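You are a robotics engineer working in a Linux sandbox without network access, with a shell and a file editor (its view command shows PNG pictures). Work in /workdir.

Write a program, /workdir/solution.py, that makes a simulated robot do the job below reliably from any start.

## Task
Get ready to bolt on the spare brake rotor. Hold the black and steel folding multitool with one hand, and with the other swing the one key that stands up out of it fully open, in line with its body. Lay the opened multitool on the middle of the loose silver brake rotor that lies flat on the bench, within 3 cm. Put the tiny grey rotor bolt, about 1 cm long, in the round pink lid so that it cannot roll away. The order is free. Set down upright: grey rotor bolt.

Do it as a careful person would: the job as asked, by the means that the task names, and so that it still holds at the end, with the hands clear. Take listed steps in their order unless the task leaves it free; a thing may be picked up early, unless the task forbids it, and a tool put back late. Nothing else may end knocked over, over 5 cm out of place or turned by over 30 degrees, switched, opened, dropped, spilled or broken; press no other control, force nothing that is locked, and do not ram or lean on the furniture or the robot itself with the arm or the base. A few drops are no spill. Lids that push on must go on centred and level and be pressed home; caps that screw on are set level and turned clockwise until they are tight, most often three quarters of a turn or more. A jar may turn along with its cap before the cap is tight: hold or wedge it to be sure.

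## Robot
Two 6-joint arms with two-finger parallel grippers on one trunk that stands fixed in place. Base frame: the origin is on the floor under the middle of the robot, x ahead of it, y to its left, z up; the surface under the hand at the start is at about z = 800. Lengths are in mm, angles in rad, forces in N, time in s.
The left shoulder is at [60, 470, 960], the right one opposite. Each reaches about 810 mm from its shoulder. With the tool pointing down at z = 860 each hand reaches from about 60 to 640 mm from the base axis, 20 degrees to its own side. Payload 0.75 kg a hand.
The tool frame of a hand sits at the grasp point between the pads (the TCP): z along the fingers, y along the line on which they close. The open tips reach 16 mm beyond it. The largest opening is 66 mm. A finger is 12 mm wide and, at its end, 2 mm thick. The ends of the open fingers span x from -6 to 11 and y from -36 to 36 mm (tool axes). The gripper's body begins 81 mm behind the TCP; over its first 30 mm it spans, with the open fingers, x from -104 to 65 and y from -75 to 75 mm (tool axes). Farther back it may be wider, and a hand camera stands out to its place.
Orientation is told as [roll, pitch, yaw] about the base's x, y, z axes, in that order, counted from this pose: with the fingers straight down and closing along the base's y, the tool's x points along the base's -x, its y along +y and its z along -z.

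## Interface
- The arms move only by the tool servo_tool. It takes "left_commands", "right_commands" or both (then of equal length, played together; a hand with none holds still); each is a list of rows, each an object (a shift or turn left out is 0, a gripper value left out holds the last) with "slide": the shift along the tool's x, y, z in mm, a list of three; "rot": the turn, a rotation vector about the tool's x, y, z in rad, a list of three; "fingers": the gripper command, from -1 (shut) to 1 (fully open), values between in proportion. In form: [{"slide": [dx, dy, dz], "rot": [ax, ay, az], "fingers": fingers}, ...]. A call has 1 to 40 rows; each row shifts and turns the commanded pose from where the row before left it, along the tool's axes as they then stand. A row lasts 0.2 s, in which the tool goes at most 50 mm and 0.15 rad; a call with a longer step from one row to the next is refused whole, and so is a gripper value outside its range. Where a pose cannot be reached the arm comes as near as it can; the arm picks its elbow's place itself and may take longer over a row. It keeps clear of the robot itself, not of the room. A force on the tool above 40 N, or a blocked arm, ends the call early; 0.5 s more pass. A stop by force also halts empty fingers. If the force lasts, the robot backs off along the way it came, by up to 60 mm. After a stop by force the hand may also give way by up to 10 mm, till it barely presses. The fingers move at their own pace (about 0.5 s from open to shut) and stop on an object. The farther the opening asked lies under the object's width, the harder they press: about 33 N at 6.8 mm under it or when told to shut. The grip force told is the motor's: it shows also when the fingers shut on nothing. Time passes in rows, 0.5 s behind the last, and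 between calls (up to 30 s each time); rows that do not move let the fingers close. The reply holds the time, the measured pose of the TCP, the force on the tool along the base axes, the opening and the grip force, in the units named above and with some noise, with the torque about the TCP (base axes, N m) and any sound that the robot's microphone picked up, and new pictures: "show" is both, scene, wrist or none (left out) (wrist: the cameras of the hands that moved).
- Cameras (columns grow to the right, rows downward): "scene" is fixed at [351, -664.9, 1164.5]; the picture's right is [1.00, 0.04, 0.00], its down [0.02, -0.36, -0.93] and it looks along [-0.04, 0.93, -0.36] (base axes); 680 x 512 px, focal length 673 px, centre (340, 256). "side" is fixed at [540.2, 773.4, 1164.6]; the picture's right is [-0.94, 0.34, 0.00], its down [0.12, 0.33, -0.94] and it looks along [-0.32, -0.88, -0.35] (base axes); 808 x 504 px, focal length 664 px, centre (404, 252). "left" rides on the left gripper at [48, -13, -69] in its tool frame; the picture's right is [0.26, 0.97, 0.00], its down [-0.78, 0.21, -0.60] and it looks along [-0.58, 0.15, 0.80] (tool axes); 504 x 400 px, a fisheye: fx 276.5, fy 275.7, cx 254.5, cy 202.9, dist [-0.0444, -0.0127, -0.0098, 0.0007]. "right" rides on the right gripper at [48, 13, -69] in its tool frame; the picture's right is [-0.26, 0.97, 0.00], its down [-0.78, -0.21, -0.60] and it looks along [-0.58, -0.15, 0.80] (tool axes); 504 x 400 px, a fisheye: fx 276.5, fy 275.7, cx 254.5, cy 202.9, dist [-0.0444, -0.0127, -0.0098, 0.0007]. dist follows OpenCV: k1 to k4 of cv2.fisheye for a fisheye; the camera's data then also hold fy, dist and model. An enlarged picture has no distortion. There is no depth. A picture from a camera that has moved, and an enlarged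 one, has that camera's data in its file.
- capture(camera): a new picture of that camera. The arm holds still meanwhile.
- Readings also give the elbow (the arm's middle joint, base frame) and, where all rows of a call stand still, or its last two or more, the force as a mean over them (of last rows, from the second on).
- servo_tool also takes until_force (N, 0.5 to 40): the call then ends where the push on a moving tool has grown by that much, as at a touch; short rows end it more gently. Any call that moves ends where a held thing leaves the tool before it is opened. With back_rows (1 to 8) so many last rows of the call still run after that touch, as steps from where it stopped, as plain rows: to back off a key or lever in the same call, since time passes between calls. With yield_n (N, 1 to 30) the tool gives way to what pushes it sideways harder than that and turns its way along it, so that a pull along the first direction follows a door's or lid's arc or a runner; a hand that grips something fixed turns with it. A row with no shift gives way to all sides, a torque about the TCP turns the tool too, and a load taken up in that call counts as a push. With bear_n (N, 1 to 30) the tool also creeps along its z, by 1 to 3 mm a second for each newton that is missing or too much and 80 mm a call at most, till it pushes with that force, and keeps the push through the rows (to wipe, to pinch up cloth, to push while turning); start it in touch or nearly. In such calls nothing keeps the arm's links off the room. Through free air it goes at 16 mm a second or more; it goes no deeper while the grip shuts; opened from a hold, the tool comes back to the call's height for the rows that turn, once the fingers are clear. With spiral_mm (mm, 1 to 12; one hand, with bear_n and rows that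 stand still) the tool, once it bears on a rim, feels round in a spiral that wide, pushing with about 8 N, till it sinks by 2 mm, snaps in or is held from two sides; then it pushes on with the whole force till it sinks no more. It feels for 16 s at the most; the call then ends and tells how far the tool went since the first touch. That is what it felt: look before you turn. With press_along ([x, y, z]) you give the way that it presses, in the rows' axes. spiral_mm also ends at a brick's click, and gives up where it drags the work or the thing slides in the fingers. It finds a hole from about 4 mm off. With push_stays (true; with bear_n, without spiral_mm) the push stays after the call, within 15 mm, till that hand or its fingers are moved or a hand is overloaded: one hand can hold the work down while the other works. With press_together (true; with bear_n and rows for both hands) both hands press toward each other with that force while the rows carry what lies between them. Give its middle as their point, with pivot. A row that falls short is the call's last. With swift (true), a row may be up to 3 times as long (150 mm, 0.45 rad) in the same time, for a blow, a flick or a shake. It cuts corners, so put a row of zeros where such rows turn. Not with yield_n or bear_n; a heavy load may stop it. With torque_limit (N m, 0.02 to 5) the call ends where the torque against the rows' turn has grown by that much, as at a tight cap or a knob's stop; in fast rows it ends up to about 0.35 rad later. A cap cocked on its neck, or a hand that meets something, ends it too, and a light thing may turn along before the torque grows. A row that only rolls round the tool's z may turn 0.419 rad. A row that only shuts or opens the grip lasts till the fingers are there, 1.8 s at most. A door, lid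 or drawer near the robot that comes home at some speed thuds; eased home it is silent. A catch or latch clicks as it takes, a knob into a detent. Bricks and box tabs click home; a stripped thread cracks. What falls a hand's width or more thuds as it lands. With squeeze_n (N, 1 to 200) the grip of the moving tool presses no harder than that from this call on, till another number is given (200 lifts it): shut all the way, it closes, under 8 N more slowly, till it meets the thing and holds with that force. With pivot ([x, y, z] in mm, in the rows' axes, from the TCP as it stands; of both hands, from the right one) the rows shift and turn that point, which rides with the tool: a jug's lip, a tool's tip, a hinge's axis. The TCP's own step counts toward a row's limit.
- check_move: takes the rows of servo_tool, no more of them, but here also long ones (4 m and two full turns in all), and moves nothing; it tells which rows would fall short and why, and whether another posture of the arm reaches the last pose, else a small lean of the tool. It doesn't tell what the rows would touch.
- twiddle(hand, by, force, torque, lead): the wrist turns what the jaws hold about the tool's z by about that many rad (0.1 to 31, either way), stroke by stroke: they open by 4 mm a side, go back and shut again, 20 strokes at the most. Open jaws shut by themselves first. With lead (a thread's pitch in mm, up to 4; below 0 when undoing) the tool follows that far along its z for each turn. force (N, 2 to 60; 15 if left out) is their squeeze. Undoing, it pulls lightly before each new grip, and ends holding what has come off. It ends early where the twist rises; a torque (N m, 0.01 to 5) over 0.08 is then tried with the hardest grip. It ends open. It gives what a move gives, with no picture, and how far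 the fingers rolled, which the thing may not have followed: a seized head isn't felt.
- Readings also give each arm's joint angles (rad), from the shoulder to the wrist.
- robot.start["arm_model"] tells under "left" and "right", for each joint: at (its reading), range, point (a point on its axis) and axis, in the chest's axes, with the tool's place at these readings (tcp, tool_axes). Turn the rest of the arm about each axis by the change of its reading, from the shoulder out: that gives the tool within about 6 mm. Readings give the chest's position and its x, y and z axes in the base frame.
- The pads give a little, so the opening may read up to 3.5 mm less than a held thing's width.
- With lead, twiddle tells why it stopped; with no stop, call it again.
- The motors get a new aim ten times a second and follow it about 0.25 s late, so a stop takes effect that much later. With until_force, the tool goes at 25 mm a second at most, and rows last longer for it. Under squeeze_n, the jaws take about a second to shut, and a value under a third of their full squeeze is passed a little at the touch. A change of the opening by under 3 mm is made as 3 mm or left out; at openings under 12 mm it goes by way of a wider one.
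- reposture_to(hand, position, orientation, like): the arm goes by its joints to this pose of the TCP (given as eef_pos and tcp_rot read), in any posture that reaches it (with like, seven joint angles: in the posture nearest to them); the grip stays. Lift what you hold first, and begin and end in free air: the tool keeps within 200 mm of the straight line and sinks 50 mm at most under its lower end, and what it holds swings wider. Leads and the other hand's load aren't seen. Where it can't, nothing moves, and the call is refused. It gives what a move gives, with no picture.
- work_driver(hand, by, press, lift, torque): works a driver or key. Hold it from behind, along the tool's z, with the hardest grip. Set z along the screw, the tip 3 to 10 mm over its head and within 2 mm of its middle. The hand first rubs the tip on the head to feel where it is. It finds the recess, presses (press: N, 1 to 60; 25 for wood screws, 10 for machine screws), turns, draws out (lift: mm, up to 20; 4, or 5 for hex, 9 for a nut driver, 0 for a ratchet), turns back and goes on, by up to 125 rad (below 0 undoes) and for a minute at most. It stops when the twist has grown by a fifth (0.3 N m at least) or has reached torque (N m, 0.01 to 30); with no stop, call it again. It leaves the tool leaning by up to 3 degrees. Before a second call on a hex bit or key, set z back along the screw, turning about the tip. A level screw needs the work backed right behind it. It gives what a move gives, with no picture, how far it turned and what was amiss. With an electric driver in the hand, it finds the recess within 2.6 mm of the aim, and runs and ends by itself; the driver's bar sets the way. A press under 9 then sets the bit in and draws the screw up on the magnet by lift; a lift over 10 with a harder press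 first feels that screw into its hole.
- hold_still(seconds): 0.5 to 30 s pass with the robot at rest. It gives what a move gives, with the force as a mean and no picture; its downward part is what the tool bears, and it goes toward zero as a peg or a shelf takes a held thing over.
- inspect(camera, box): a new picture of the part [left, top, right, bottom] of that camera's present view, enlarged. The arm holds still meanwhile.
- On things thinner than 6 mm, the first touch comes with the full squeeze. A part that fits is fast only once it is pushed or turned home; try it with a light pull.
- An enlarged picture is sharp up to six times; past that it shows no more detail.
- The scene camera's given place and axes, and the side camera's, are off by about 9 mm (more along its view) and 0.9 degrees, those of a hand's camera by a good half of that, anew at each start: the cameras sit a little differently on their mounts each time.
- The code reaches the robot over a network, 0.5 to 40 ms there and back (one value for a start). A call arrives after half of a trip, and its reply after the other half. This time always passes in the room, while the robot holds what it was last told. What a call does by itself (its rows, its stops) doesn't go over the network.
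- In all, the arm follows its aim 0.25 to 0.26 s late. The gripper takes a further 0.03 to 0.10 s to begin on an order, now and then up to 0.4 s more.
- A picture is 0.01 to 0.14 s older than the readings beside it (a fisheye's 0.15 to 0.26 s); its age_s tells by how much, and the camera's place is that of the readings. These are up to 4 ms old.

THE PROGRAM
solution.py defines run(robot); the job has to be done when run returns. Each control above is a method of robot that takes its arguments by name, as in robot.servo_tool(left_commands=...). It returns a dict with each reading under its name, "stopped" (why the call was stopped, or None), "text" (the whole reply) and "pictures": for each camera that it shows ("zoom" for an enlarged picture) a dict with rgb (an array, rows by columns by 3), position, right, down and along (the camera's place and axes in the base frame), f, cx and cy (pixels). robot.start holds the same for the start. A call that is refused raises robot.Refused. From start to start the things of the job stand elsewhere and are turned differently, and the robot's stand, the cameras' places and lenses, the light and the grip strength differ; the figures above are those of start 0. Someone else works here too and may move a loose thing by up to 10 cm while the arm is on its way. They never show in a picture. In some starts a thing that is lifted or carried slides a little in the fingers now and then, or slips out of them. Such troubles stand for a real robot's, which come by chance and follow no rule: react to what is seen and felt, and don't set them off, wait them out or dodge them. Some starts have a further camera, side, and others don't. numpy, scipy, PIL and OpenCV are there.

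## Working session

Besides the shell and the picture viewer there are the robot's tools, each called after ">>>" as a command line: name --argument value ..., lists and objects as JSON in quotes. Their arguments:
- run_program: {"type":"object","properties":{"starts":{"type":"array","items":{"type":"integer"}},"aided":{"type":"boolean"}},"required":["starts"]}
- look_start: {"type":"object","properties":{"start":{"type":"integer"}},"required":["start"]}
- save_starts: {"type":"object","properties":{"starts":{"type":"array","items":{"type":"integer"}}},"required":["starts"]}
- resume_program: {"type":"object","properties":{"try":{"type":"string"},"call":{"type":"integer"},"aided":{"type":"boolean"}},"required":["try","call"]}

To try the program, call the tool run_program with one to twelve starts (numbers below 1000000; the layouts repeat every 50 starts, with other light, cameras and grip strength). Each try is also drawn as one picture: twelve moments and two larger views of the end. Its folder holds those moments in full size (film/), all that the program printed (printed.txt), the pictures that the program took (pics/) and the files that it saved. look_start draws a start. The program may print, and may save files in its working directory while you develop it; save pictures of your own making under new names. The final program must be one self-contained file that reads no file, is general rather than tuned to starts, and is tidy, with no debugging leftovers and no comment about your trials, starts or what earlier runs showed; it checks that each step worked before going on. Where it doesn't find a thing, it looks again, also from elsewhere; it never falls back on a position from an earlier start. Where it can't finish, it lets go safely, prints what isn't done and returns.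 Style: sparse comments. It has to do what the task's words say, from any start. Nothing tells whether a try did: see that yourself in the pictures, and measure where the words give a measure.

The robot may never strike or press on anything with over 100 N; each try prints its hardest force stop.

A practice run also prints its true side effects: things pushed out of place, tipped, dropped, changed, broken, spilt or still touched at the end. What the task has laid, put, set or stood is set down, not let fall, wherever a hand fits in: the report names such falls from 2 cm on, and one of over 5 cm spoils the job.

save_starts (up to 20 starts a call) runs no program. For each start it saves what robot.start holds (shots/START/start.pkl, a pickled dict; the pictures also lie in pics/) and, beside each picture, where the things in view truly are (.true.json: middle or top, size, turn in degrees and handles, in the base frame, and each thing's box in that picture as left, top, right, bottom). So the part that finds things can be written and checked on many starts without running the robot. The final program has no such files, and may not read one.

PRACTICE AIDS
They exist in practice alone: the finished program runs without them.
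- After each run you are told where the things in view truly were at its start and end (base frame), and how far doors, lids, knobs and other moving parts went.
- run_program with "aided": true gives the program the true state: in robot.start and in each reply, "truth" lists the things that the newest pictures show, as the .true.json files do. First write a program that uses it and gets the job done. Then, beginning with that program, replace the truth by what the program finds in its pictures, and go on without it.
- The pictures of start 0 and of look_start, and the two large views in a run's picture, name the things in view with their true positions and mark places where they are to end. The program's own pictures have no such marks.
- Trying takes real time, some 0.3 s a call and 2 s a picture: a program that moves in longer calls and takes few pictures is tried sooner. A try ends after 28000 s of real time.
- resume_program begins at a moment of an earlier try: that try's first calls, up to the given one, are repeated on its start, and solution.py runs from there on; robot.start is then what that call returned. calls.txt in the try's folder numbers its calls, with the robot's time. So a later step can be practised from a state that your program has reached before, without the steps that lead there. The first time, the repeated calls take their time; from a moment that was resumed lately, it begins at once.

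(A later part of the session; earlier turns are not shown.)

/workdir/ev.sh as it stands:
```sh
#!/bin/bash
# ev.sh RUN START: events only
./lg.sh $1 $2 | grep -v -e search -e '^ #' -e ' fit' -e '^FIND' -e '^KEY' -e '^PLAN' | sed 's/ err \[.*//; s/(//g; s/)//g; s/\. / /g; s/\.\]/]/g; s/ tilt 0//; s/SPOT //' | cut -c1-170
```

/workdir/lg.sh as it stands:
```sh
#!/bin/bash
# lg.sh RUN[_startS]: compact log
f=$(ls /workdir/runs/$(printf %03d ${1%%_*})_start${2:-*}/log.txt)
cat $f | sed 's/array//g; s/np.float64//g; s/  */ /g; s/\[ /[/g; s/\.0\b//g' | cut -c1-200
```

>>> run_program --starts '[15,34,48,28,30,47,45,14]' --aided true

```text
start 15: the program ran to its end; ended at 573 s after 373 calls; force stops 0; side effects: none; picture: runs/026_start15/film.png
truly, at the start (base frame, mm): folding multitool middle [570.0, -142.0, 807.0], turned -90.0 degrees; star key middle [578.0, -168.0, 821.0], turned to 70.0 degrees (shut 0.0, open 180.0); slotted brake rotor middle [411.0, 144.0, 801.0], turned 108.0 degrees; spare bolt middle [528.0, -100.0, 805.0], turned 31.0 degrees; pink lid top [390.0, -94.0, 802.0], turned 1.0 degrees; pink tub lid middle [390.0, -94.0, 806.0], turned 1.0 degrees; three millimetre key middle [556.0, -161.0, 807.0], turned to -0.0 degrees (shut 0.0, open 180.0); cross-head key middle [567.0, -160.0, 807.0], turned to -0.0 degrees (shut 0.0, open 180.0); four millimetre key middle [562.0, -127.0, 807.0], turned to -0.0 degrees (shut 0.0, open 180.0); five millimetre key middle [573.0, -130.0, 807.0], turned to -0.0 degrees (shut 0.0, open 180.0); thinnest hex key middle [583.0, -121.0, 807.0], turned to -0.0 degrees (shut 0.0, open 180.0)
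truly, at the end (base frame, mm): folding multitool middle [412.0, 150.0, 809.0], turned -95.0 degrees; star key middle [417.0, 103.0, 809.0], turned to 180.0 degrees (shut 0.0, open 180.0); slotted brake rotor middle [411.0, 144.0, 801.0], turned 108.0 degrees; spare bolt middle [374.0, -108.0, 807.0], turned 25.0 degrees; pink lid top [390.0, -93.0, 802.0], turned 1.0 degrees; four millimetre key middle [406.0, 166.0, 809.0], turned to -0.0 degrees (shut 0.0, open 180.0); thinnest hex key middle [428.0, 170.0, 809.0], turned to -0.0 degrees (shut 0.0, open 180.0); five millimetre key middle [416.0, 162.0, 809.0], turned to -0.0 degrees (shut 0.0, open 180.0); three millimetre key middle [398.0, 131.0, 809.0], turned to -0.0 degrees (shut 0.0, open 180.0); cross-head key middle [408.0, 132.0, 809.0], turned to -0.0 degrees (shut 0.0, open 180.0); pink tub lid middle [390.0, -93.0, 806.0], turned 1.0 degrees; pink rag middle [674.0, -424.0, 816.0], its own corners [[675.0, -274.0, 803.0], [653.0, -524.0, 803.0], [655.0, -567.0, 806.0], [787.0, -359.0, 808.0]], 38% lying open; green star driver middle [430.0, 829.0, 806.0], turned -90.0 degrees
truly, parts that move: star key turns from 0 (shut) to 180 (open) degrees: 70 at the start, 70 to 180 on the way, 180 at the end; three millimetre key turns from 0 (shut) to 180 (open) degrees: -0 at the start, -0 to -0 on the way, -0 at the end; cross-head key turns from 0 (shut) to 180 (open) degrees: -0 at the start, -0 to -0 on the way, -0 at the end; four millimetre key turns from 0 (shut) to 180 (open) degrees: -0 at the start, -0 to -0 on the way, -0 at the end; five millimetre key turns from 0 (shut) to 180 (open) degrees: -0 at the start, -0 to -0 on the way, -0 at the end; thinnest hex key turns from 0 (shut) to 180 (open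) degrees: -0 at the start, -0 to -0 on the way, -0 at the end; pliers handle turns from 0 (shut) to 32 (open) degrees: 0 at the start, 0 to 0 on the way, 0 at the end

start 34: the program ran to its end; ended at 369 s after 247 calls; force stops 0; side effects: none; picture: runs/026_start34/film.png
truly, at the start (base frame, mm): folding multitool middle [576.0, -134.0, 807.0], turned -90.0 degrees; star key middle [584.0, -160.0, 821.0], turned to 70.0 degrees (shut 0.0, open 180.0); slotted brake rotor middle [532.0, 200.0, 801.0], turned 77.0 degrees; spare bolt middle [541.0, -358.0, 805.0], turned 107.0 degrees; pink lid top [401.0, -53.0, 802.0], turned 101.0 degrees; three millimetre key middle [562.0, -153.0, 807.0], turned to -0.0 degrees (shut 0.0, open 180.0); cross-head key middle [573.0, -152.0, 807.0], turned to -0.0 degrees (shut 0.0, open 180.0); four millimetre key middle [568.0, -119.0, 807.0], turned to -0.0 degrees (shut 0.0, open 180.0); five millimetre key middle [579.0, -122.0, 807.0], turned to -0.0 degrees (shut 0.0, open 180.0); thinnest hex key middle [589.0, -113.0, 807.0], turned to -0.0 degrees (shut 0.0, open 180.0); pink tub lid middle [401.0, -53.0, 806.0], turned 101.0 degrees; pink rag middle [674.0, -474.0, 816.0], its own corners [[675.0, -324.0, 803.0], [653.0, -574.0, 803.0], [655.0, -617.0, 806.0], [787.0, -409.0, 808.0]], 38% lying open
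truly, at the end (base frame, mm): folding multitool middle [533.0, 211.0, 809.0], turned -89.0 degrees; star key middle [541.0, 165.0, 809.0], turned to 180.0 degrees (shut 0.0, open 180.0); slotted brake rotor middle [532.0, 200.0, 801.0], turned 77.0 degrees; spare bolt middle [387.0, -66.0, 807.0], turned 174.0 degrees; pink lid top [402.0, -51.0, 802.0], turned 101.0 degrees; four millimetre key middle [524.0, 226.0, 809.0], turned to -0.0 degrees (shut 0.0, open 180.0); five millimetre key middle [535.0, 223.0, 809.0], turned to -0.0 degrees (shut 0.0, open 180.0); thinnest hex key middle [546.0, 233.0, 809.0], turned to -0.0 degrees (shut 0.0, open 180.0); three millimetre key middle [519.0, 191.0, 809.0], turned to -0.0 degrees (shut 0.0, open 180.0); cross-head key middle [530.0, 193.0, 809.0], turned to -0.0 degrees (shut 0.0, open 180.0); green star driver middle [430.0, 779.0, 806.0], turned -90.0 degrees; pink tub lid middle [402.0, -51.0, 806.0], turned 101.0 degrees
truly, parts that move: star key turns from 0 (shut) to 180 (open) degrees: 70 at the start, 70 to 180 on the way, 180 at the end; three millimetre key turns from 0 (shut) to 180 (open) degrees: -0 at the start, -0 to -0 on the way, -0 at the end; cross-head key turns from 0 (shut) to 180 (open) degrees: -0 at the start, -0 to -0 on the way, -0 at the end; four millimetre key turns from 0 (shut) to 180 (open) degrees: -0 at the start, -0 to -0 on the way, -0 at the end; five millimetre key turns from 0 (shut) to 180 (open) degrees: -0 at the start, -0 to -0 on the way, -0 at the end; thinnest hex key turns from 0 (shut) to 180 (open) degrees: -0 at the start, -0 to -0 on the way, -0 at the end; pliers handle turns from 0 (shut) to 32 (open) degrees: 0 at the start, 0 to 0 on the way, 0 at the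 end

start 48: the program ran to its end; ended at 397 s after 292 calls; force stops 0; side effects: none; picture: runs/026_start48/film.png
truly, at the start (base frame, mm): folding multitool middle [470.0, -138.0, 807.0], turned -90.0 degrees; star key middle [478.0, -164.0, 821.0], turned to 70.0 degrees (shut 0.0, open 180.0); slotted brake rotor middle [352.0, 253.0, 801.0], turned 70.0 degrees; spare bolt middle [453.0, -286.0, 805.0], turned -75.0 degrees; pink lid top [340.0, -80.0, 802.0], turned -90.0 degrees; pink tub lid middle [340.0, -80.0, 806.0], turned -90.0 degrees; four millimetre key middle [462.0, -123.0, 807.0], turned to -0.0 degrees (shut 0.0, open 180.0); thinnest hex key middle [483.0, -116.0, 807.0], turned to -0.0 degrees (shut 0.0, open 180.0); five millimetre key middle [473.0, -125.0, 807.0], turned to -0.0 degrees (shut 0.0, open 180.0); three millimetre key middle [456.0, -157.0, 807.0], turned to -0.0 degrees (shut 0.0, open 180.0); cross-head key middle [467.0, -156.0, 807.0], turned to -0.0 degrees (shut 0.0, open 180.0); pink rag middle [624.0, -424.0, 816.0], its own corners [[625.0, -274.0, 803.0], [603.0, -524.0, 803.0], [605.0, -567.0, 806.0], [737.0, -359.0, 808.0]], 38% lying open; chalk stub middle [683.0, -555.0, 805.0], turned -78.0 degrees; combination pliers middle [761.0, -357.0, 805.0], turned -173.0 degrees; pliers handle middle [757.0, -375.0, 805.0], turned to 0.0 degrees (shut 0.0, open 32.0); headset top cap middle [762.0, -445.0, 803.0], turned -90.0 degrees
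truly, at the end (base frame, mm): folding multitool middle [353.0, 261.0, 809.0], turned -88.0 degrees; star key middle [363.0, 215.0, 809.0], turned to 180.0 degrees (shut 0.0, open 180.0); slotted brake rotor middle [352.0, 253.0, 801.0], turned 70.0 degrees; spare bolt middle [329.0, -99.0, 807.0], turned 44.0 degrees; pink lid top [340.0, -80.0, 802.0], turned -90.0 degrees; four millimetre key middle [344.0, 276.0, 809.0], turned to -0.0 degrees (shut 0.0, open 180.0); thinnest hex key middle [366.0, 283.0, 809.0], turned to -0.0 degrees (shut 0.0, open 180.0); five millimetre key middle [355.0, 273.0, 809.0], turned to -0.0 degrees (shut 0.0, open 180.0); three millimetre key middle [340.0, 241.0, 809.0], turned to -0.0 degrees (shut 0.0, open 180.0); cross-head key middle [351.0, 243.0, 809.0], turned to -0.0 degrees (shut 0.0, open 180.0); pink rag middle [624.0, -424.0, 816.0], its own corners [[625.0, -274.0, 803.0], [603.0, -524.0, 803.0], [605.0, -567.0, 806.0], [737.0, -359.0, 808.0]], 38% lying open; pink tub lid middle [340.0, -80.0, 806.0], turned -90.0 degrees; green star driver middle [380.0, 829.0, 806.0], turned -90.0 degrees
truly, parts that move: star key turns from 0 (shut) to 180 (open) degrees: 70 at the start, 70 to 180 on the way, 180 at the end; four millimetre key turns from 0 (shut) to 180 (open) degrees: -0 at the start, -0 to -0 on the way, -0 at the end; thinnest hex key turns from 0 (shut) to 180 (open) degrees: -0 at the start, -0 to -0 on the way, -0 at the end; five millimetre key turns from 0 (shut) to 180 (open) degrees: -0 at the start, -0 to -0 on the way, -0 at the end; three millimetre key turns from 0 (shut) to 180 (open) degrees: -0 at the start, -0 to -0 on the way, -0 at the end; cross-head key turns from 0 (shut) to 180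 (open) degrees: -0 at the start, -0 to -0 on the way, -0 at the end; pliers handle turns from 0 (shut) to 32 (open) degrees: 0 at the start, 0 to 0 on the way, 0 at the end

start 28: the program ran to its end; ended at 425 s after 281 calls; force stops 0; side effects: none; picture: runs/026_start28/film.png
truly, at the start (base frame, mm): folding multitool middle [538.0, 152.0, 807.0], turned -90.0 degrees; star key middle [546.0, 126.0, 821.0], turned to 70.0 degrees (shut 0.0, open 180.0); slotted brake rotor middle [369.0, 257.0, 801.0], turned 18.0 degrees; spare bolt middle [554.0, -152.0, 805.0], turned -177.0 degrees; pink lid top [385.0, -17.0, 802.0], turned -98.0 degrees; pink tub lid middle [385.0, -17.0, 806.0], turned -98.0 degrees; four millimetre key middle [530.0, 167.0, 807.0], turned to -0.0 degrees (shut 0.0, open 180.0); five millimetre key middle [541.0, 164.0, 807.0], turned to -0.0 degrees (shut 0.0, open 180.0); thinnest hex key middle [552.0, 173.0, 807.0], turned to -0.0 degrees (shut 0.0, open 180.0); three millimetre key middle [525.0, 133.0, 807.0], turned to -0.0 degrees (shut 0.0, open 180.0); cross-head key middle [535.0, 134.0, 807.0], turned to -0.0 degrees (shut 0.0, open 180.0)
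truly, at the end (base frame, mm): folding multitool middle [370.0, 265.0, 809.0], turned -95.0 degrees; star key middle [375.0, 219.0, 809.0], turned to 180.0 degrees (shut 0.0, open 180.0); slotted brake rotor middle [369.0, 257.0, 801.0], turned 18.0 degrees; spare bolt middle [373.0, -35.0, 807.0], turned 60.0 degrees; pink lid top [385.0, -17.0, 802.0], turned -98.0 degrees; four millimetre key middle [364.0, 281.0, 809.0], turned to -0.0 degrees (shut 0.0, open 180.0); five millimetre key middle [374.0, 277.0, 809.0], turned to -0.0 degrees (shut 0.0, open 180.0); thinnest hex key middle [386.0, 285.0, 809.0], turned to -0.0 degrees (shut 0.0, open 180.0); three millimetre key middle [355.0, 247.0, 809.0], turned to -0.0 degrees (shut 0.0, open 180.0); cross-head key middle [366.0, 247.0, 809.0], turned to -0.0 degrees (shut 0.0, open 180.0); grey shop towel middle [429.0, -750.0, 806.0], its own corners [[288.0, -599.0, 805.0], [302.0, -896.0, 803.0], [557.0, -901.0, 807.0], [568.0, -603.0, 803.0]], 89% lying open; pink rag middle [674.0, -374.0, 816.0], its own corners [[675.0, -224.0, 803.0], [653.0, -474.0, 803.0], [655.0, -517.0, 806.0], [787.0, -309.0, 808.0]], 38% lying open
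truly, parts that move: star key turns from 0 (shut) to 180 (open) degrees: 70 at the start, 70 to 180 on the way, 180 at the end; four millimetre key turns from 0 (shut) to 180 (open) degrees: -0 at the start, -0 to -0 on the way, -0 at the end; five millimetre key turns from 0 (shut) to 180 (open) degrees: -0 at the start, -0 to -0 on the way, -0 at the end; thinnest hex key turns from 0 (shut) to 180 (open) degrees: -0 at the start, -0 to -0 on the way, -0 at the end; three millimetre key turns from 0 (shut) to 180 (open) degrees: -0 at the start, -0 to -0 on the way, -0 at the end; cross-head key turns from 0 (shut) to 180 (open) degrees: -0 at the start, -0 to -0 on the way, -0 at the end; pliers handle turns from 0 (shut) to 32 (open) degrees: 0 at the start, 0 to 0 on the way, 0 at the end

start 30: the program ran to its end; ended at 340 s after 226 calls; force stops 0; side effects: none; picture: runs/026_start30/film.png
truly, at the start (base frame, mm): folding multitool middle [511.0, 162.0, 807.0], turned -90.0 degrees; star key middle [519.0, 136.0, 821.0], turned to 70.0 degrees (shut 0.0, open 180.0); slotted brake rotor middle [373.0, 310.0, 801.0], turned 175.0 degrees; spare bolt middle [315.0, -169.0, 805.0], turned 68.0 degrees; pink lid top [334.0, -6.0, 802.0], turned -99.0 degrees; pink tub lid middle [334.0, -6.0, 806.0], turned -99.0 degrees; four millimetre key middle [503.0, 177.0, 807.0], turned to -0.0 degrees (shut 0.0, open 180.0); thinnest hex key middle [525.0, 183.0, 807.0], turned to -0.0 degrees (shut 0.0, open 180.0); five millimetre key middle [514.0, 174.0, 807.0], turned to -0.0 degrees (shut 0.0, open 180.0); three millimetre key middle [498.0, 143.0, 807.0], turned to -0.0 degrees (shut 0.0, open 180.0); cross-head key middle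 [508.0, 144.0, 807.0], turned to -0.0 degrees (shut 0.0, open 180.0); pink rag middle [624.0, -374.0, 816.0], its own corners [[625.0, -224.0, 803.0], [603.0, -474.0, 803.0], [605.0, -517.0, 806.0], [737.0, -309.0, 808.0]], 38% lying open
truly, at the end (base frame, mm): folding multitool middle [374.0, 318.0, 809.0], turned -88.0 degrees; star key middle [384.0, 273.0, 809.0], turned to 180.0 degrees (shut 0.0, open 180.0); slotted brake rotor middle [373.0, 310.0, 801.0], turned 175.0 degrees; spare bolt middle [323.0, -24.0, 807.0], turned 77.0 degrees; pink lid top [334.0, -6.0, 802.0], turned -99.0 degrees; four millimetre key middle [365.0, 333.0, 809.0], turned to -0.0 degrees (shut 0.0, open 180.0); five millimetre key middle [376.0, 331.0, 809.0], turned to -0.0 degrees (shut 0.0, open 180.0); thinnest hex key middle [386.0, 340.0, 809.0], turned to -0.0 degrees (shut 0.0, open 180.0); three millimetre key middle [361.0, 298.0, 809.0], turned to -0.0 degrees (shut 0.0, open 180.0); cross-head key middle [372.0, 300.0, 809.0], turned to -0.0 degrees (shut 0.0, open 180.0); pink rag middle [624.0, -374.0, 816.0], its own corners [[625.0, -224.0, 803.0], [603.0, -474.0, 803.0], [605.0, -517.0, 806.0], [737.0, -309.0, 808.0]], 38% lying open; grey shop towel middle [379.0, -750.0, 806.0], its own corners [[238.0, -599.0, 805.0], [252.0, -896.0, 803.0], [507.0, -901.0, 807.0], [518.0, -603.0, 803.0]], 89% lying open
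truly, parts that move: star key turns from 0 (shut) to 180 (open) degrees: 70 at the start, 70 to 180 on the way, 180 at the end; four millimetre key turns from 0 (shut) to 180 (open) degrees: -0 at the start, -0 to -0 on the way, -0 at the end; thinnest hex key turns from 0 (shut) to 180 (open) degrees: -0 at the start, -0 to -0 on the way, -0 at the end; five millimetre key turns from 0 (shut) to 180 (open) degrees: -0 at the start, -0 to -0 on the way, -0 at the end; three millimetre key turns from 0 (shut) to 180 (open) degrees: -0 at the start, -0 to -0 on the way, -0 at the end; cross-head key turns from 0 (shut) to 180 (open) degrees: -0 at the start, -0 to -0 on the way, -0 at the end; pliers handle turns from 0 (shut) to 32 (open) degrees: 0 at the start, 0 to 0 on the way, 0 at the end

start 47: the program ran to its end; ended at 179 s after 107 calls; force stops 0; side effects: spare bolt tipped; picture: runs/026_start47/film.png
truly, at the start (base frame, mm): folding multitool middle [483.0, 128.0, 807.0], turned -90.0 degrees; star key middle [491.0, 102.0, 821.0], turned to 70.0 degrees (shut 0.0, open 180.0); slotted brake rotor middle [325.0, 176.0, 801.0], turned 19.0 degrees; spare bolt middle [508.0, -198.0, 805.0], turned 152.0 degrees; pink lid top [304.0, -139.0, 802.0], turned -88.0 degrees; pink tub lid middle [304.0, -139.0, 806.0], turned -88.0 degrees; four millimetre key middle [475.0, 143.0, 807.0], turned to -0.0 degrees (shut 0.0, open 180.0); five millimetre key middle [486.0, 141.0, 807.0], turned to -0.0 degrees (shut 0.0, open 180.0); thinnest hex key middle [497.0, 150.0, 807.0], turned to -0.0 degrees (shut 0.0, open 180.0); three millimetre key middle [470.0, 109.0, 807.0], turned to -0.0 degrees (shut 0.0, open 180.0);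 cross-head key middle [480.0, 110.0, 807.0], turned to -0.0 degrees (shut 0.0, open 180.0)
truly, at the end (base frame, mm): folding multitool middle [483.0, 128.0, 807.0], turned -90.0 degrees; star key middle [491.0, 102.0, 821.0], turned to 70.0 degrees (shut 0.0, open 180.0); slotted brake rotor middle [325.0, 176.0, 801.0], turned 19.0 degrees; spare bolt middle [556.0, -240.0, 803.0], turned -29.0 degrees; pink lid top [304.0, -139.0, 802.0], turned -88.0 degrees; pink rag middle [624.0, -424.0, 816.0], its own corners [[625.0, -274.0, 803.0], [603.0, -524.0, 803.0], [605.0, -567.0, 806.0], [737.0, -359.0, 808.0]], 38% lying open; cable adjuster middle [819.0, -201.0, 804.0], turned 132.0 degrees; pink tub lid middle [304.0, -139.0, 806.0], turned -88.0 degrees; eight millimetre spanner middle [693.0, -661.0, 803.0], turned 172.0 degrees; four millimetre key middle [475.0, 143.0, 807.0], turned to -0.0 degrees (shut 0.0, open 180.0); thinnest hex key middle [497.0, 150.0, 807.0], turned to -0.0 degrees (shut 0.0, open 180.0); five millimetre key middle [486.0, 141.0, 807.0], turned to -0.0 degrees (shut 0.0, open 180.0); three millimetre key middle [470.0, 109.0, 807.0], turned to -0.0 degrees (shut 0.0, open 180.0); cross-head key middle [480.0, 110.0, 807.0], turned to -0.0 degrees (shut 0.0, open 180.0); green star driver middle [380.0, 829.0, 806.0], turned -90.0 degrees
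truly, parts that move: star key turns from 0 (shut) to 180 (open) degrees: 70 at the start, 70 to 70 on the way, 70 at the end; four millimetre key turns from 0 (shut) to 180 (open) degrees: -0 at the start, -0 to -0 on the way, -0 at the end; five millimetre key turns from 0 (shut) to 180 (open) degrees: -0 at the start, -0 to -0 on the way, -0 at the end; thinnest hex key turns from 0 (shut) to 180 (open) degrees: -0 at the start, -0 to -0 on the way, -0 at the end; three millimetre key turns from 0 (shut) to 180 (open) degrees: -0 at the start, -0 to -0 on the way, -0 at the end; cross-head key turns from 0 (shut) to 180 (open) degrees: -0 at the start, -0 to -0 on the way, -0 at the end; pliers handle turns from 0 (shut) to 32 (open) degrees: 0 at the start, 0 to 0 on the way, 0 at the end; inner race turns from 0 (shut) to 360 (open) degrees: 0 at the start, 0 to 0 on the way, 0 at the end
gave up

start 45: the program ran to its end; ended at 281 s after 192 calls; force stops 0; side effects: none; picture: runs/026_start45/film.png
truly, at the start (base frame, mm): folding multitool middle [522.0, 18.0, 807.0], turned -90.0 degrees; star key middle [530.0, -8.0, 821.0], turned to 70.0 degrees (shut 0.0, open 180.0); slotted brake rotor middle [437.0, 229.0, 801.0], turned 178.0 degrees; spare bolt middle [450.0, -375.0, 805.0], turned -53.0 degrees; pink lid top [348.0, -107.0, 802.0], turned -122.0 degrees; four millimetre key middle [514.0, 33.0, 807.0], turned to -0.0 degrees (shut 0.0, open 180.0); five millimetre key middle [525.0, 30.0, 807.0], turned to -0.0 degrees (shut 0.0, open 180.0); three millimetre key middle [508.0, -1.0, 807.0], turned to -0.0 degrees (shut 0.0, open 180.0); thinnest hex key middle [536.0, 39.0, 807.0], turned to -0.0 degrees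 (shut 0.0, open 180.0); cross-head key middle [519.0, 0.0, 807.0], turned to -0.0 degrees (shut 0.0, open 180.0); pink tub lid middle [348.0, -107.0, 806.0], turned -122.0 degrees
truly, at the end (base frame, mm): folding multitool middle [438.0, 237.0, 809.0], turned -94.0 degrees; star key middle [443.0, 190.0, 809.0], turned to 180.0 degrees (shut 0.0, open 180.0); slotted brake rotor middle [437.0, 229.0, 801.0], turned 178.0 degrees; spare bolt middle [336.0, -123.0, 807.0], turned -15.0 degrees; pink lid top [348.0, -107.0, 802.0], turned -122.0 degrees; four millimetre key middle [431.0, 252.0, 809.0], turned to -0.0 degrees (shut 0.0, open 180.0); five millimetre key middle [441.0, 249.0, 809.0], turned to -0.0 degrees (shut 0.0, open 180.0); thinnest hex key middle [453.0, 257.0, 809.0], turned to -0.0 degrees (shut 0.0, open 180.0); three millimetre key middle [423.0, 218.0, 809.0], turned to -0.0 degrees (shut 0.0, open 180.0); cross-head key middle [434.0, 219.0, 809.0], turned to -0.0 degrees (shut 0.0, open 180.0); pink tub lid middle [348.0, -107.0, 806.0], turned -122.0 degrees; green star driver middle [380.0, 779.0, 806.0], turned -90.0 degrees; pink rag middle [624.0, -474.0, 816.0], its own corners [[625.0, -324.0, 803.0], [603.0, -574.0, 803.0], [605.0, -617.0, 806.0], [737.0, -409.0, 808.0]], 38% lying open
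truly, parts that move: star key turns from 0 (shut) to 180 (open) degrees: 70 at the start, 70 to 180 on the way, 180 at the end; four millimetre key turns from 0 (shut) to 180 (open) degrees: -0 at the start, -0 to -0 on the way, -0 at the end; five millimetre key turns from 0 (shut) to 180 (open) degrees: -0 at the start, -0 to -0 on the way, -0 at the end; three millimetre key turns from 0 (shut) to 180 (open) degrees: -0 at the start, -0 to -0 on the way, -0 at the end; thinnest hex key turns from 0 (shut) to 180 (open) degrees: -0 at the start, -0 to -0 on the way, -0 at the end; cross-head key turns from 0 (shut) to 180 (open) degrees: -0 at the start, -0 to -0 on the way, -0 at the end; pliers handle turns from 0 (shut) to 32 (open) degrees: 0 at the start, 0 to 0 on the way, 0 at the end; inner race turns from 0 (shut) to 360 (open) degrees: 0 at the start, 0 to 0 on the way, 0 at the end

start 14: the program ran to its end; ended at 624 s after 414 calls; force stops 0; side effects: none; picture: runs/026_start14/film.png
truly, at the start (base frame, mm): folding multitool middle [591.0, -39.0, 807.0], turned -90.0 degrees; star key middle [599.0, -65.0, 821.0], turned to 70.0 degrees (shut 0.0, open 180.0); slotted brake rotor middle [528.0, 150.0, 801.0], turned 8.0 degrees; spare bolt middle [374.0, -250.0, 805.0], turned 33.0 degrees; pink lid top [416.0, -80.0, 802.0], turned 2.0 degrees; pink tub lid middle [416.0, -80.0, 806.0], turned 2.0 degrees; four millimetre key middle [583.0, -24.0, 807.0], turned to -0.0 degrees (shut 0.0, open 180.0); three millimetre key middle [577.0, -58.0, 807.0], turned to -0.0 degrees (shut 0.0, open 180.0); five millimetre key middle [594.0, -27.0, 807.0], turned to -0.0 degrees (shut 0.0, open 180.0); thinnest hex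 key middle [604.0, -18.0, 807.0], turned to -0.0 degrees (shut 0.0, open 180.0); cross-head key middle [588.0, -57.0, 807.0], turned to -0.0 degrees (shut 0.0, open 180.0)
truly, at the end (base frame, mm): folding multitool middle [530.0, 156.0, 809.0], turned -84.0 degrees; star key middle [542.0, 111.0, 809.0], turned to 179.3 degrees (shut 0.0, open 180.0); slotted brake rotor middle [528.0, 150.0, 801.0], turned 8.0 degrees; spare bolt middle [399.0, -106.0, 807.0], turned -52.0 degrees; pink lid top [412.0, -88.0, 802.0], turned 0.0 degrees; four millimetre key middle [520.0, 171.0, 809.0], turned to -0.0 degrees (shut 0.0, open 180.0); five millimetre key middle [531.0, 169.0, 809.0], turned to -0.0 degrees (shut 0.0, open 180.0); thinnest hex key middle [541.0, 179.0, 809.0], turned to -0.0 degrees (shut 0.0, open 180.0); three millimetre key middle [518.0, 136.0, 809.0], turned to -0.0 degrees (shut 0.0, open 180.0); green star driver middle [430.0, 779.0, 806.0], turned -90.0 degrees; pink tub lid middle [412.0, -88.0, 806.0], turned 0.0 degrees; cross-head key middle [529.0, 138.0, 809.0], turned to -0.0 degrees (shut 0.0, open 180.0); pink rag middle [674.0, -474.0, 816.0], its own corners [[675.0, -324.0, 803.0], [653.0, -574.0, 803.0], [655.0, -617.0, 806.0], [787.0, -409.0, 808.0]], 38% lying open
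truly, parts that move: star key turns from 0 (shut) to 180 (open) degrees: 70 at the start, 70 to 180 on the way, 179.3 at the end; four millimetre key turns from 0 (shut) to 180 (open) degrees: -0 at the start, -0 to -0 on the way, -0 at the end; three millimetre key turns from 0 (shut) to 180 (open) degrees: -0 at the start, -0 to -0 on the way, -0 at the end; five millimetre key turns from 0 (shut) to 180 (open) degrees: -0 at the start, -0 to -0 on the way, -0 at the end; thinnest hex key turns from 0 (shut) to 180 (open) degrees: -0 at the start, -0 to -0 on the way, -0 at the end; cross-head key turns from 0 (shut) to 180 (open) degrees: -0 at the start, -0 to -0 on the way, -0 at the end; pliers handle turns from 0 (shut) to 32 (open) degrees: 0 at the start, 0 to 0 on the way, 0 at the end
```

```bash
cd /workdir; grep -E "TROUBLE|MOVED" runs/026_start*/log.txt | cut -c1-220; echo; ./ev.sh 26 47 | cut -c1-220
```

```text
runs/026_start14/log.txt:MOVED spare bolt [403.0, -100.0, 813.0] [404.0, -98.0, 810.0] 9
runs/026_start14/log.txt:MOVED spare bolt [404.0, -98.0, 810.0] [404.0, -98.0, 807.0] 6
runs/026_start14/log.txt:MOVED spare bolt [404.0, -98.0, 807.0] [396.0, -108.0, 805.0] 74
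runs/026_start14/log.txt:MOVED pink tub lid [416.0, -80.0, 806.0] [412.0, -88.0, 806.0] 0
runs/026_start14/log.txt:TROUBLE the right arm stopped in row 10 (right hand): the held thing left the tool; the commanded pose is now the measured one
runs/026_start14/log.txt:TROUBLE the left arm stopped in row 8 (left hand): the held thing left the tool; the commanded pose is now the measured one
runs/026_start14/log.txt:MOVED spare bolt [396.0, -108.0, 805.0] [399.0, -109.0, 806.0] 73
runs/026_start14/log.txt:MOVED spare bolt [397.0, -108.0, 813.0] [396.0, -108.0, 810.0] 13
runs/026_start14/log.txt:MOVED spare bolt [396.0, -108.0, 810.0] [398.0, -107.0, 808.0] 13
runs/026_start15/log.txt:MOVED spare bolt [374.0, -110.0, 813.0] [373.0, -110.0, 810.0] 1
runs/026_start15/log.txt:MOVED spare bolt [373.0, -110.0, 810.0] [374.0, -110.0, 807.0] 1
runs/026_start15/log.txt:TROUBLE the left arm stopped in row 11 (left hand): the held thing left the tool; the commanded pose is now the measured one
runs/026_start15/log.txt:TROUBLE the left arm stopped in row 6 (left hand): the held thing left the tool; the commanded pose is now the measured one
runs/026_start28/log.txt:MOVED spare bolt [554.0, -152.0, 805.0] [550.0, -82.0, 803.0] 74
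runs/026_start28/log.txt:TROUBLE the bolt is no longer where it was
runs/026_start28/log.txt:MOVED spare bolt [550.0, -82.0, 803.0] [552.0, -73.0, 803.0] 74
runs/026_start28/log.txt:TROUBLE the fingers did not get the bolt
runs/026_start28/log.txt:MOVED spare bolt [373.0, -35.0, 814.0] [373.0, -34.0, 811.0] 0
runs/026_start28/log.txt:MOVED spare bolt [373.0, -34.0, 811.0] [373.0, -35.0, 808.0] 0
runs/026_start30/log.txt:MOVED spare bolt [322.0, -25.0, 813.0] [322.0, -24.0, 810.0] 0
runs/026_start30/log.txt:MOVED spare bolt [322.0, -24.0, 810.0] [323.0, -25.0, 807.0] 0
runs/026_start34/log.txt:MOVED spare bolt [541.0, -358.0, 805.0] [505.0, -292.0, 803.0] 74
runs/026_start34/log.txt:TROUBLE the bolt is no longer where it was
runs/026_start34/log.txt:MOVED spare bolt [386.0, -67.0, 813.0] [386.0, -68.0, 810.0] 4
runs/026_start34/log.txt:MOVED spare bolt [386.0, -68.0, 810.0] [387.0, -67.0, 807.0] 5
runs/026_start45/log.txt:MOVED spare bolt [336.0, -123.0, 813.0] [336.0, -122.0, 809.0] 0
runs/026_start45/log.txt:MOVED spare bolt [336.0, -122.0, 809.0] [335.0, -124.0, 807.0] 0
runs/026_start47/log.txt:MOVED spare bolt [508.0, -198.0, 805.0] [556.0, -240.0, 803.0] 74
runs/026_start47/log.txt:TROUBLE the bolt is no longer where it was
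runs/026_start47/log.txt:TROUBLE the bolt is no longer where it was
runs/026_start47/log.txt:TROUBLE the bolt is no longer where it was
runs/026_start47/log.txt:TROUBLE the bolt is no longer where it was
runs/026_start47/log.txt:TROUBLE the bolt is no longer where it was
runs/026_start47/log.txt:TROUBLE the bolt is no longer where it was
runs/026_start48/log.txt:MOVED spare bolt [453.0, -286.0, 805.0] [394.0, -300.0, 803.0] 74
runs/026_start48/log.txt:TROUBLE the bolt is no longer where it was
runs/026_start48/log.txt:MOVED spare bolt [328.0, -100.0, 826.0] [327.0, -101.0, 812.0] 2
runs/026_start48/log.txt:MOVED spare bolt [327.0, -101.0, 812.0] [329.0, -99.0, 811.0] 2
runs/026_start48/log.txt:MOVED spare bolt [329.0, -99.0, 811.0] [327.0, -100.0, 807.0] 2

BOLT_STEP #2 t2
 right pink lid [305.6, -133.3, 800 ], -2, 0 true [304, -139, 806] yaw -88
 right pink lid [302.2, -133.5, 800 ], 0, 0 true [304, -139, 806] yaw -88
 right pink lid [304.6, -134.1, 800 ], 0, 0 true [304, -139, 806] yaw -88
 right pink lid [305.1, -136.2, 800 ], 0, 0 true [304, -139, 806] yaw -88
 right pink lid [305.9, -133.9, 800 ], 0, 0 true [304, -139, 806] yaw -88
 right bolt [510.9, -191.6, 808.6], -4, 0 true [508, -198, 805] yaw 152
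 -> plan_bolt [0.55, 0.09]
 right bolt [509.7, -191.6, 808.6], -13, 0 true [508, -198, 805] yaw 152
 -> plan_bolt [0.55, 0.09]
MOVED spare bolt [508, -198, 805] [556, -240, 803] 74
 right bolt None true [556, -240, 803] yaw -29 tilt 74
TROUBLE the bolt is no longer where it was
RECOVER #26 t42
BOLT_STEP #32 t53
 right pink lid [306.3, -135.5, 800 ], 0, 0 true [304, -139, 806] yaw -88
 right bolt None true [556, -240, 803] yaw -29 tilt 74
 right bolt [557 , -230.8, 804.7], 96, 74 true [556, -240, 803] yaw -29 tilt 74
 -> plan_bolt [1.67, 0.79]
 right bolt None true [556, -240, 803] yaw -29 tilt 74
TROUBLE the bolt is no longer where it was
RECOVER #43 t67
BOLT_STEP #49 t79
 right pink lid [303.5, -132.5, 800 ], 0, 0 true [304, -139, 806] yaw -88
 right bolt [558.2, -228.5, 804.7], 95, 74 true [556, -240, 803] yaw -29 tilt 74
 -> plan_bolt [1.66, 0.79]
 right bolt None true [556, -240, 803] yaw -29 tilt 74
TROUBLE the bolt is no longer where it was
RECOVER #60 t97
BOLT_STEP #66 t109
 right pink lid [305.1, -132.8, 800 ], 0, 0 true [304, -139, 806] yaw -88
 right bolt [558.4, -228.8, 804.7], 95, 74 true [556, -240, 803] yaw -29 tilt 74
 -> plan_bolt [1.66, 0.79]
 right bolt None true [556, -240, 803] yaw -29 tilt 74
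TROUBLE the bolt is no longer where it was
RECOVER #75 t124
BOLT_STEP #81 t136
 right pink lid [304.9, -135 , 800 ], 0, 0 true [304, -139, 806] yaw -88
 right bolt [558.4, -228.5, 804.7], 96, 74 true [556, -240, 803] yaw -29 tilt 74
 -> plan_bolt [1.67, 0.79]
 right bolt None true [556, -240, 803] yaw -29 tilt 74
TROUBLE the bolt is no longer where it was
RECOVER #91 t151
BOLT_STEP #97 t164
 right pink lid [304.1, -132 , 800 ], 0, 0 true [304, -139, 806] yaw -88
 right bolt [558.3, -228.3, 804.7], 96, 74 true [556, -240, 803] yaw -29 tilt 74
 -> plan_bolt [1.67, 0.79]
 right bolt None true [556, -240, 803] yaw -29 tilt 74
TROUBLE the bolt is no longer where it was
GIVING UP
```

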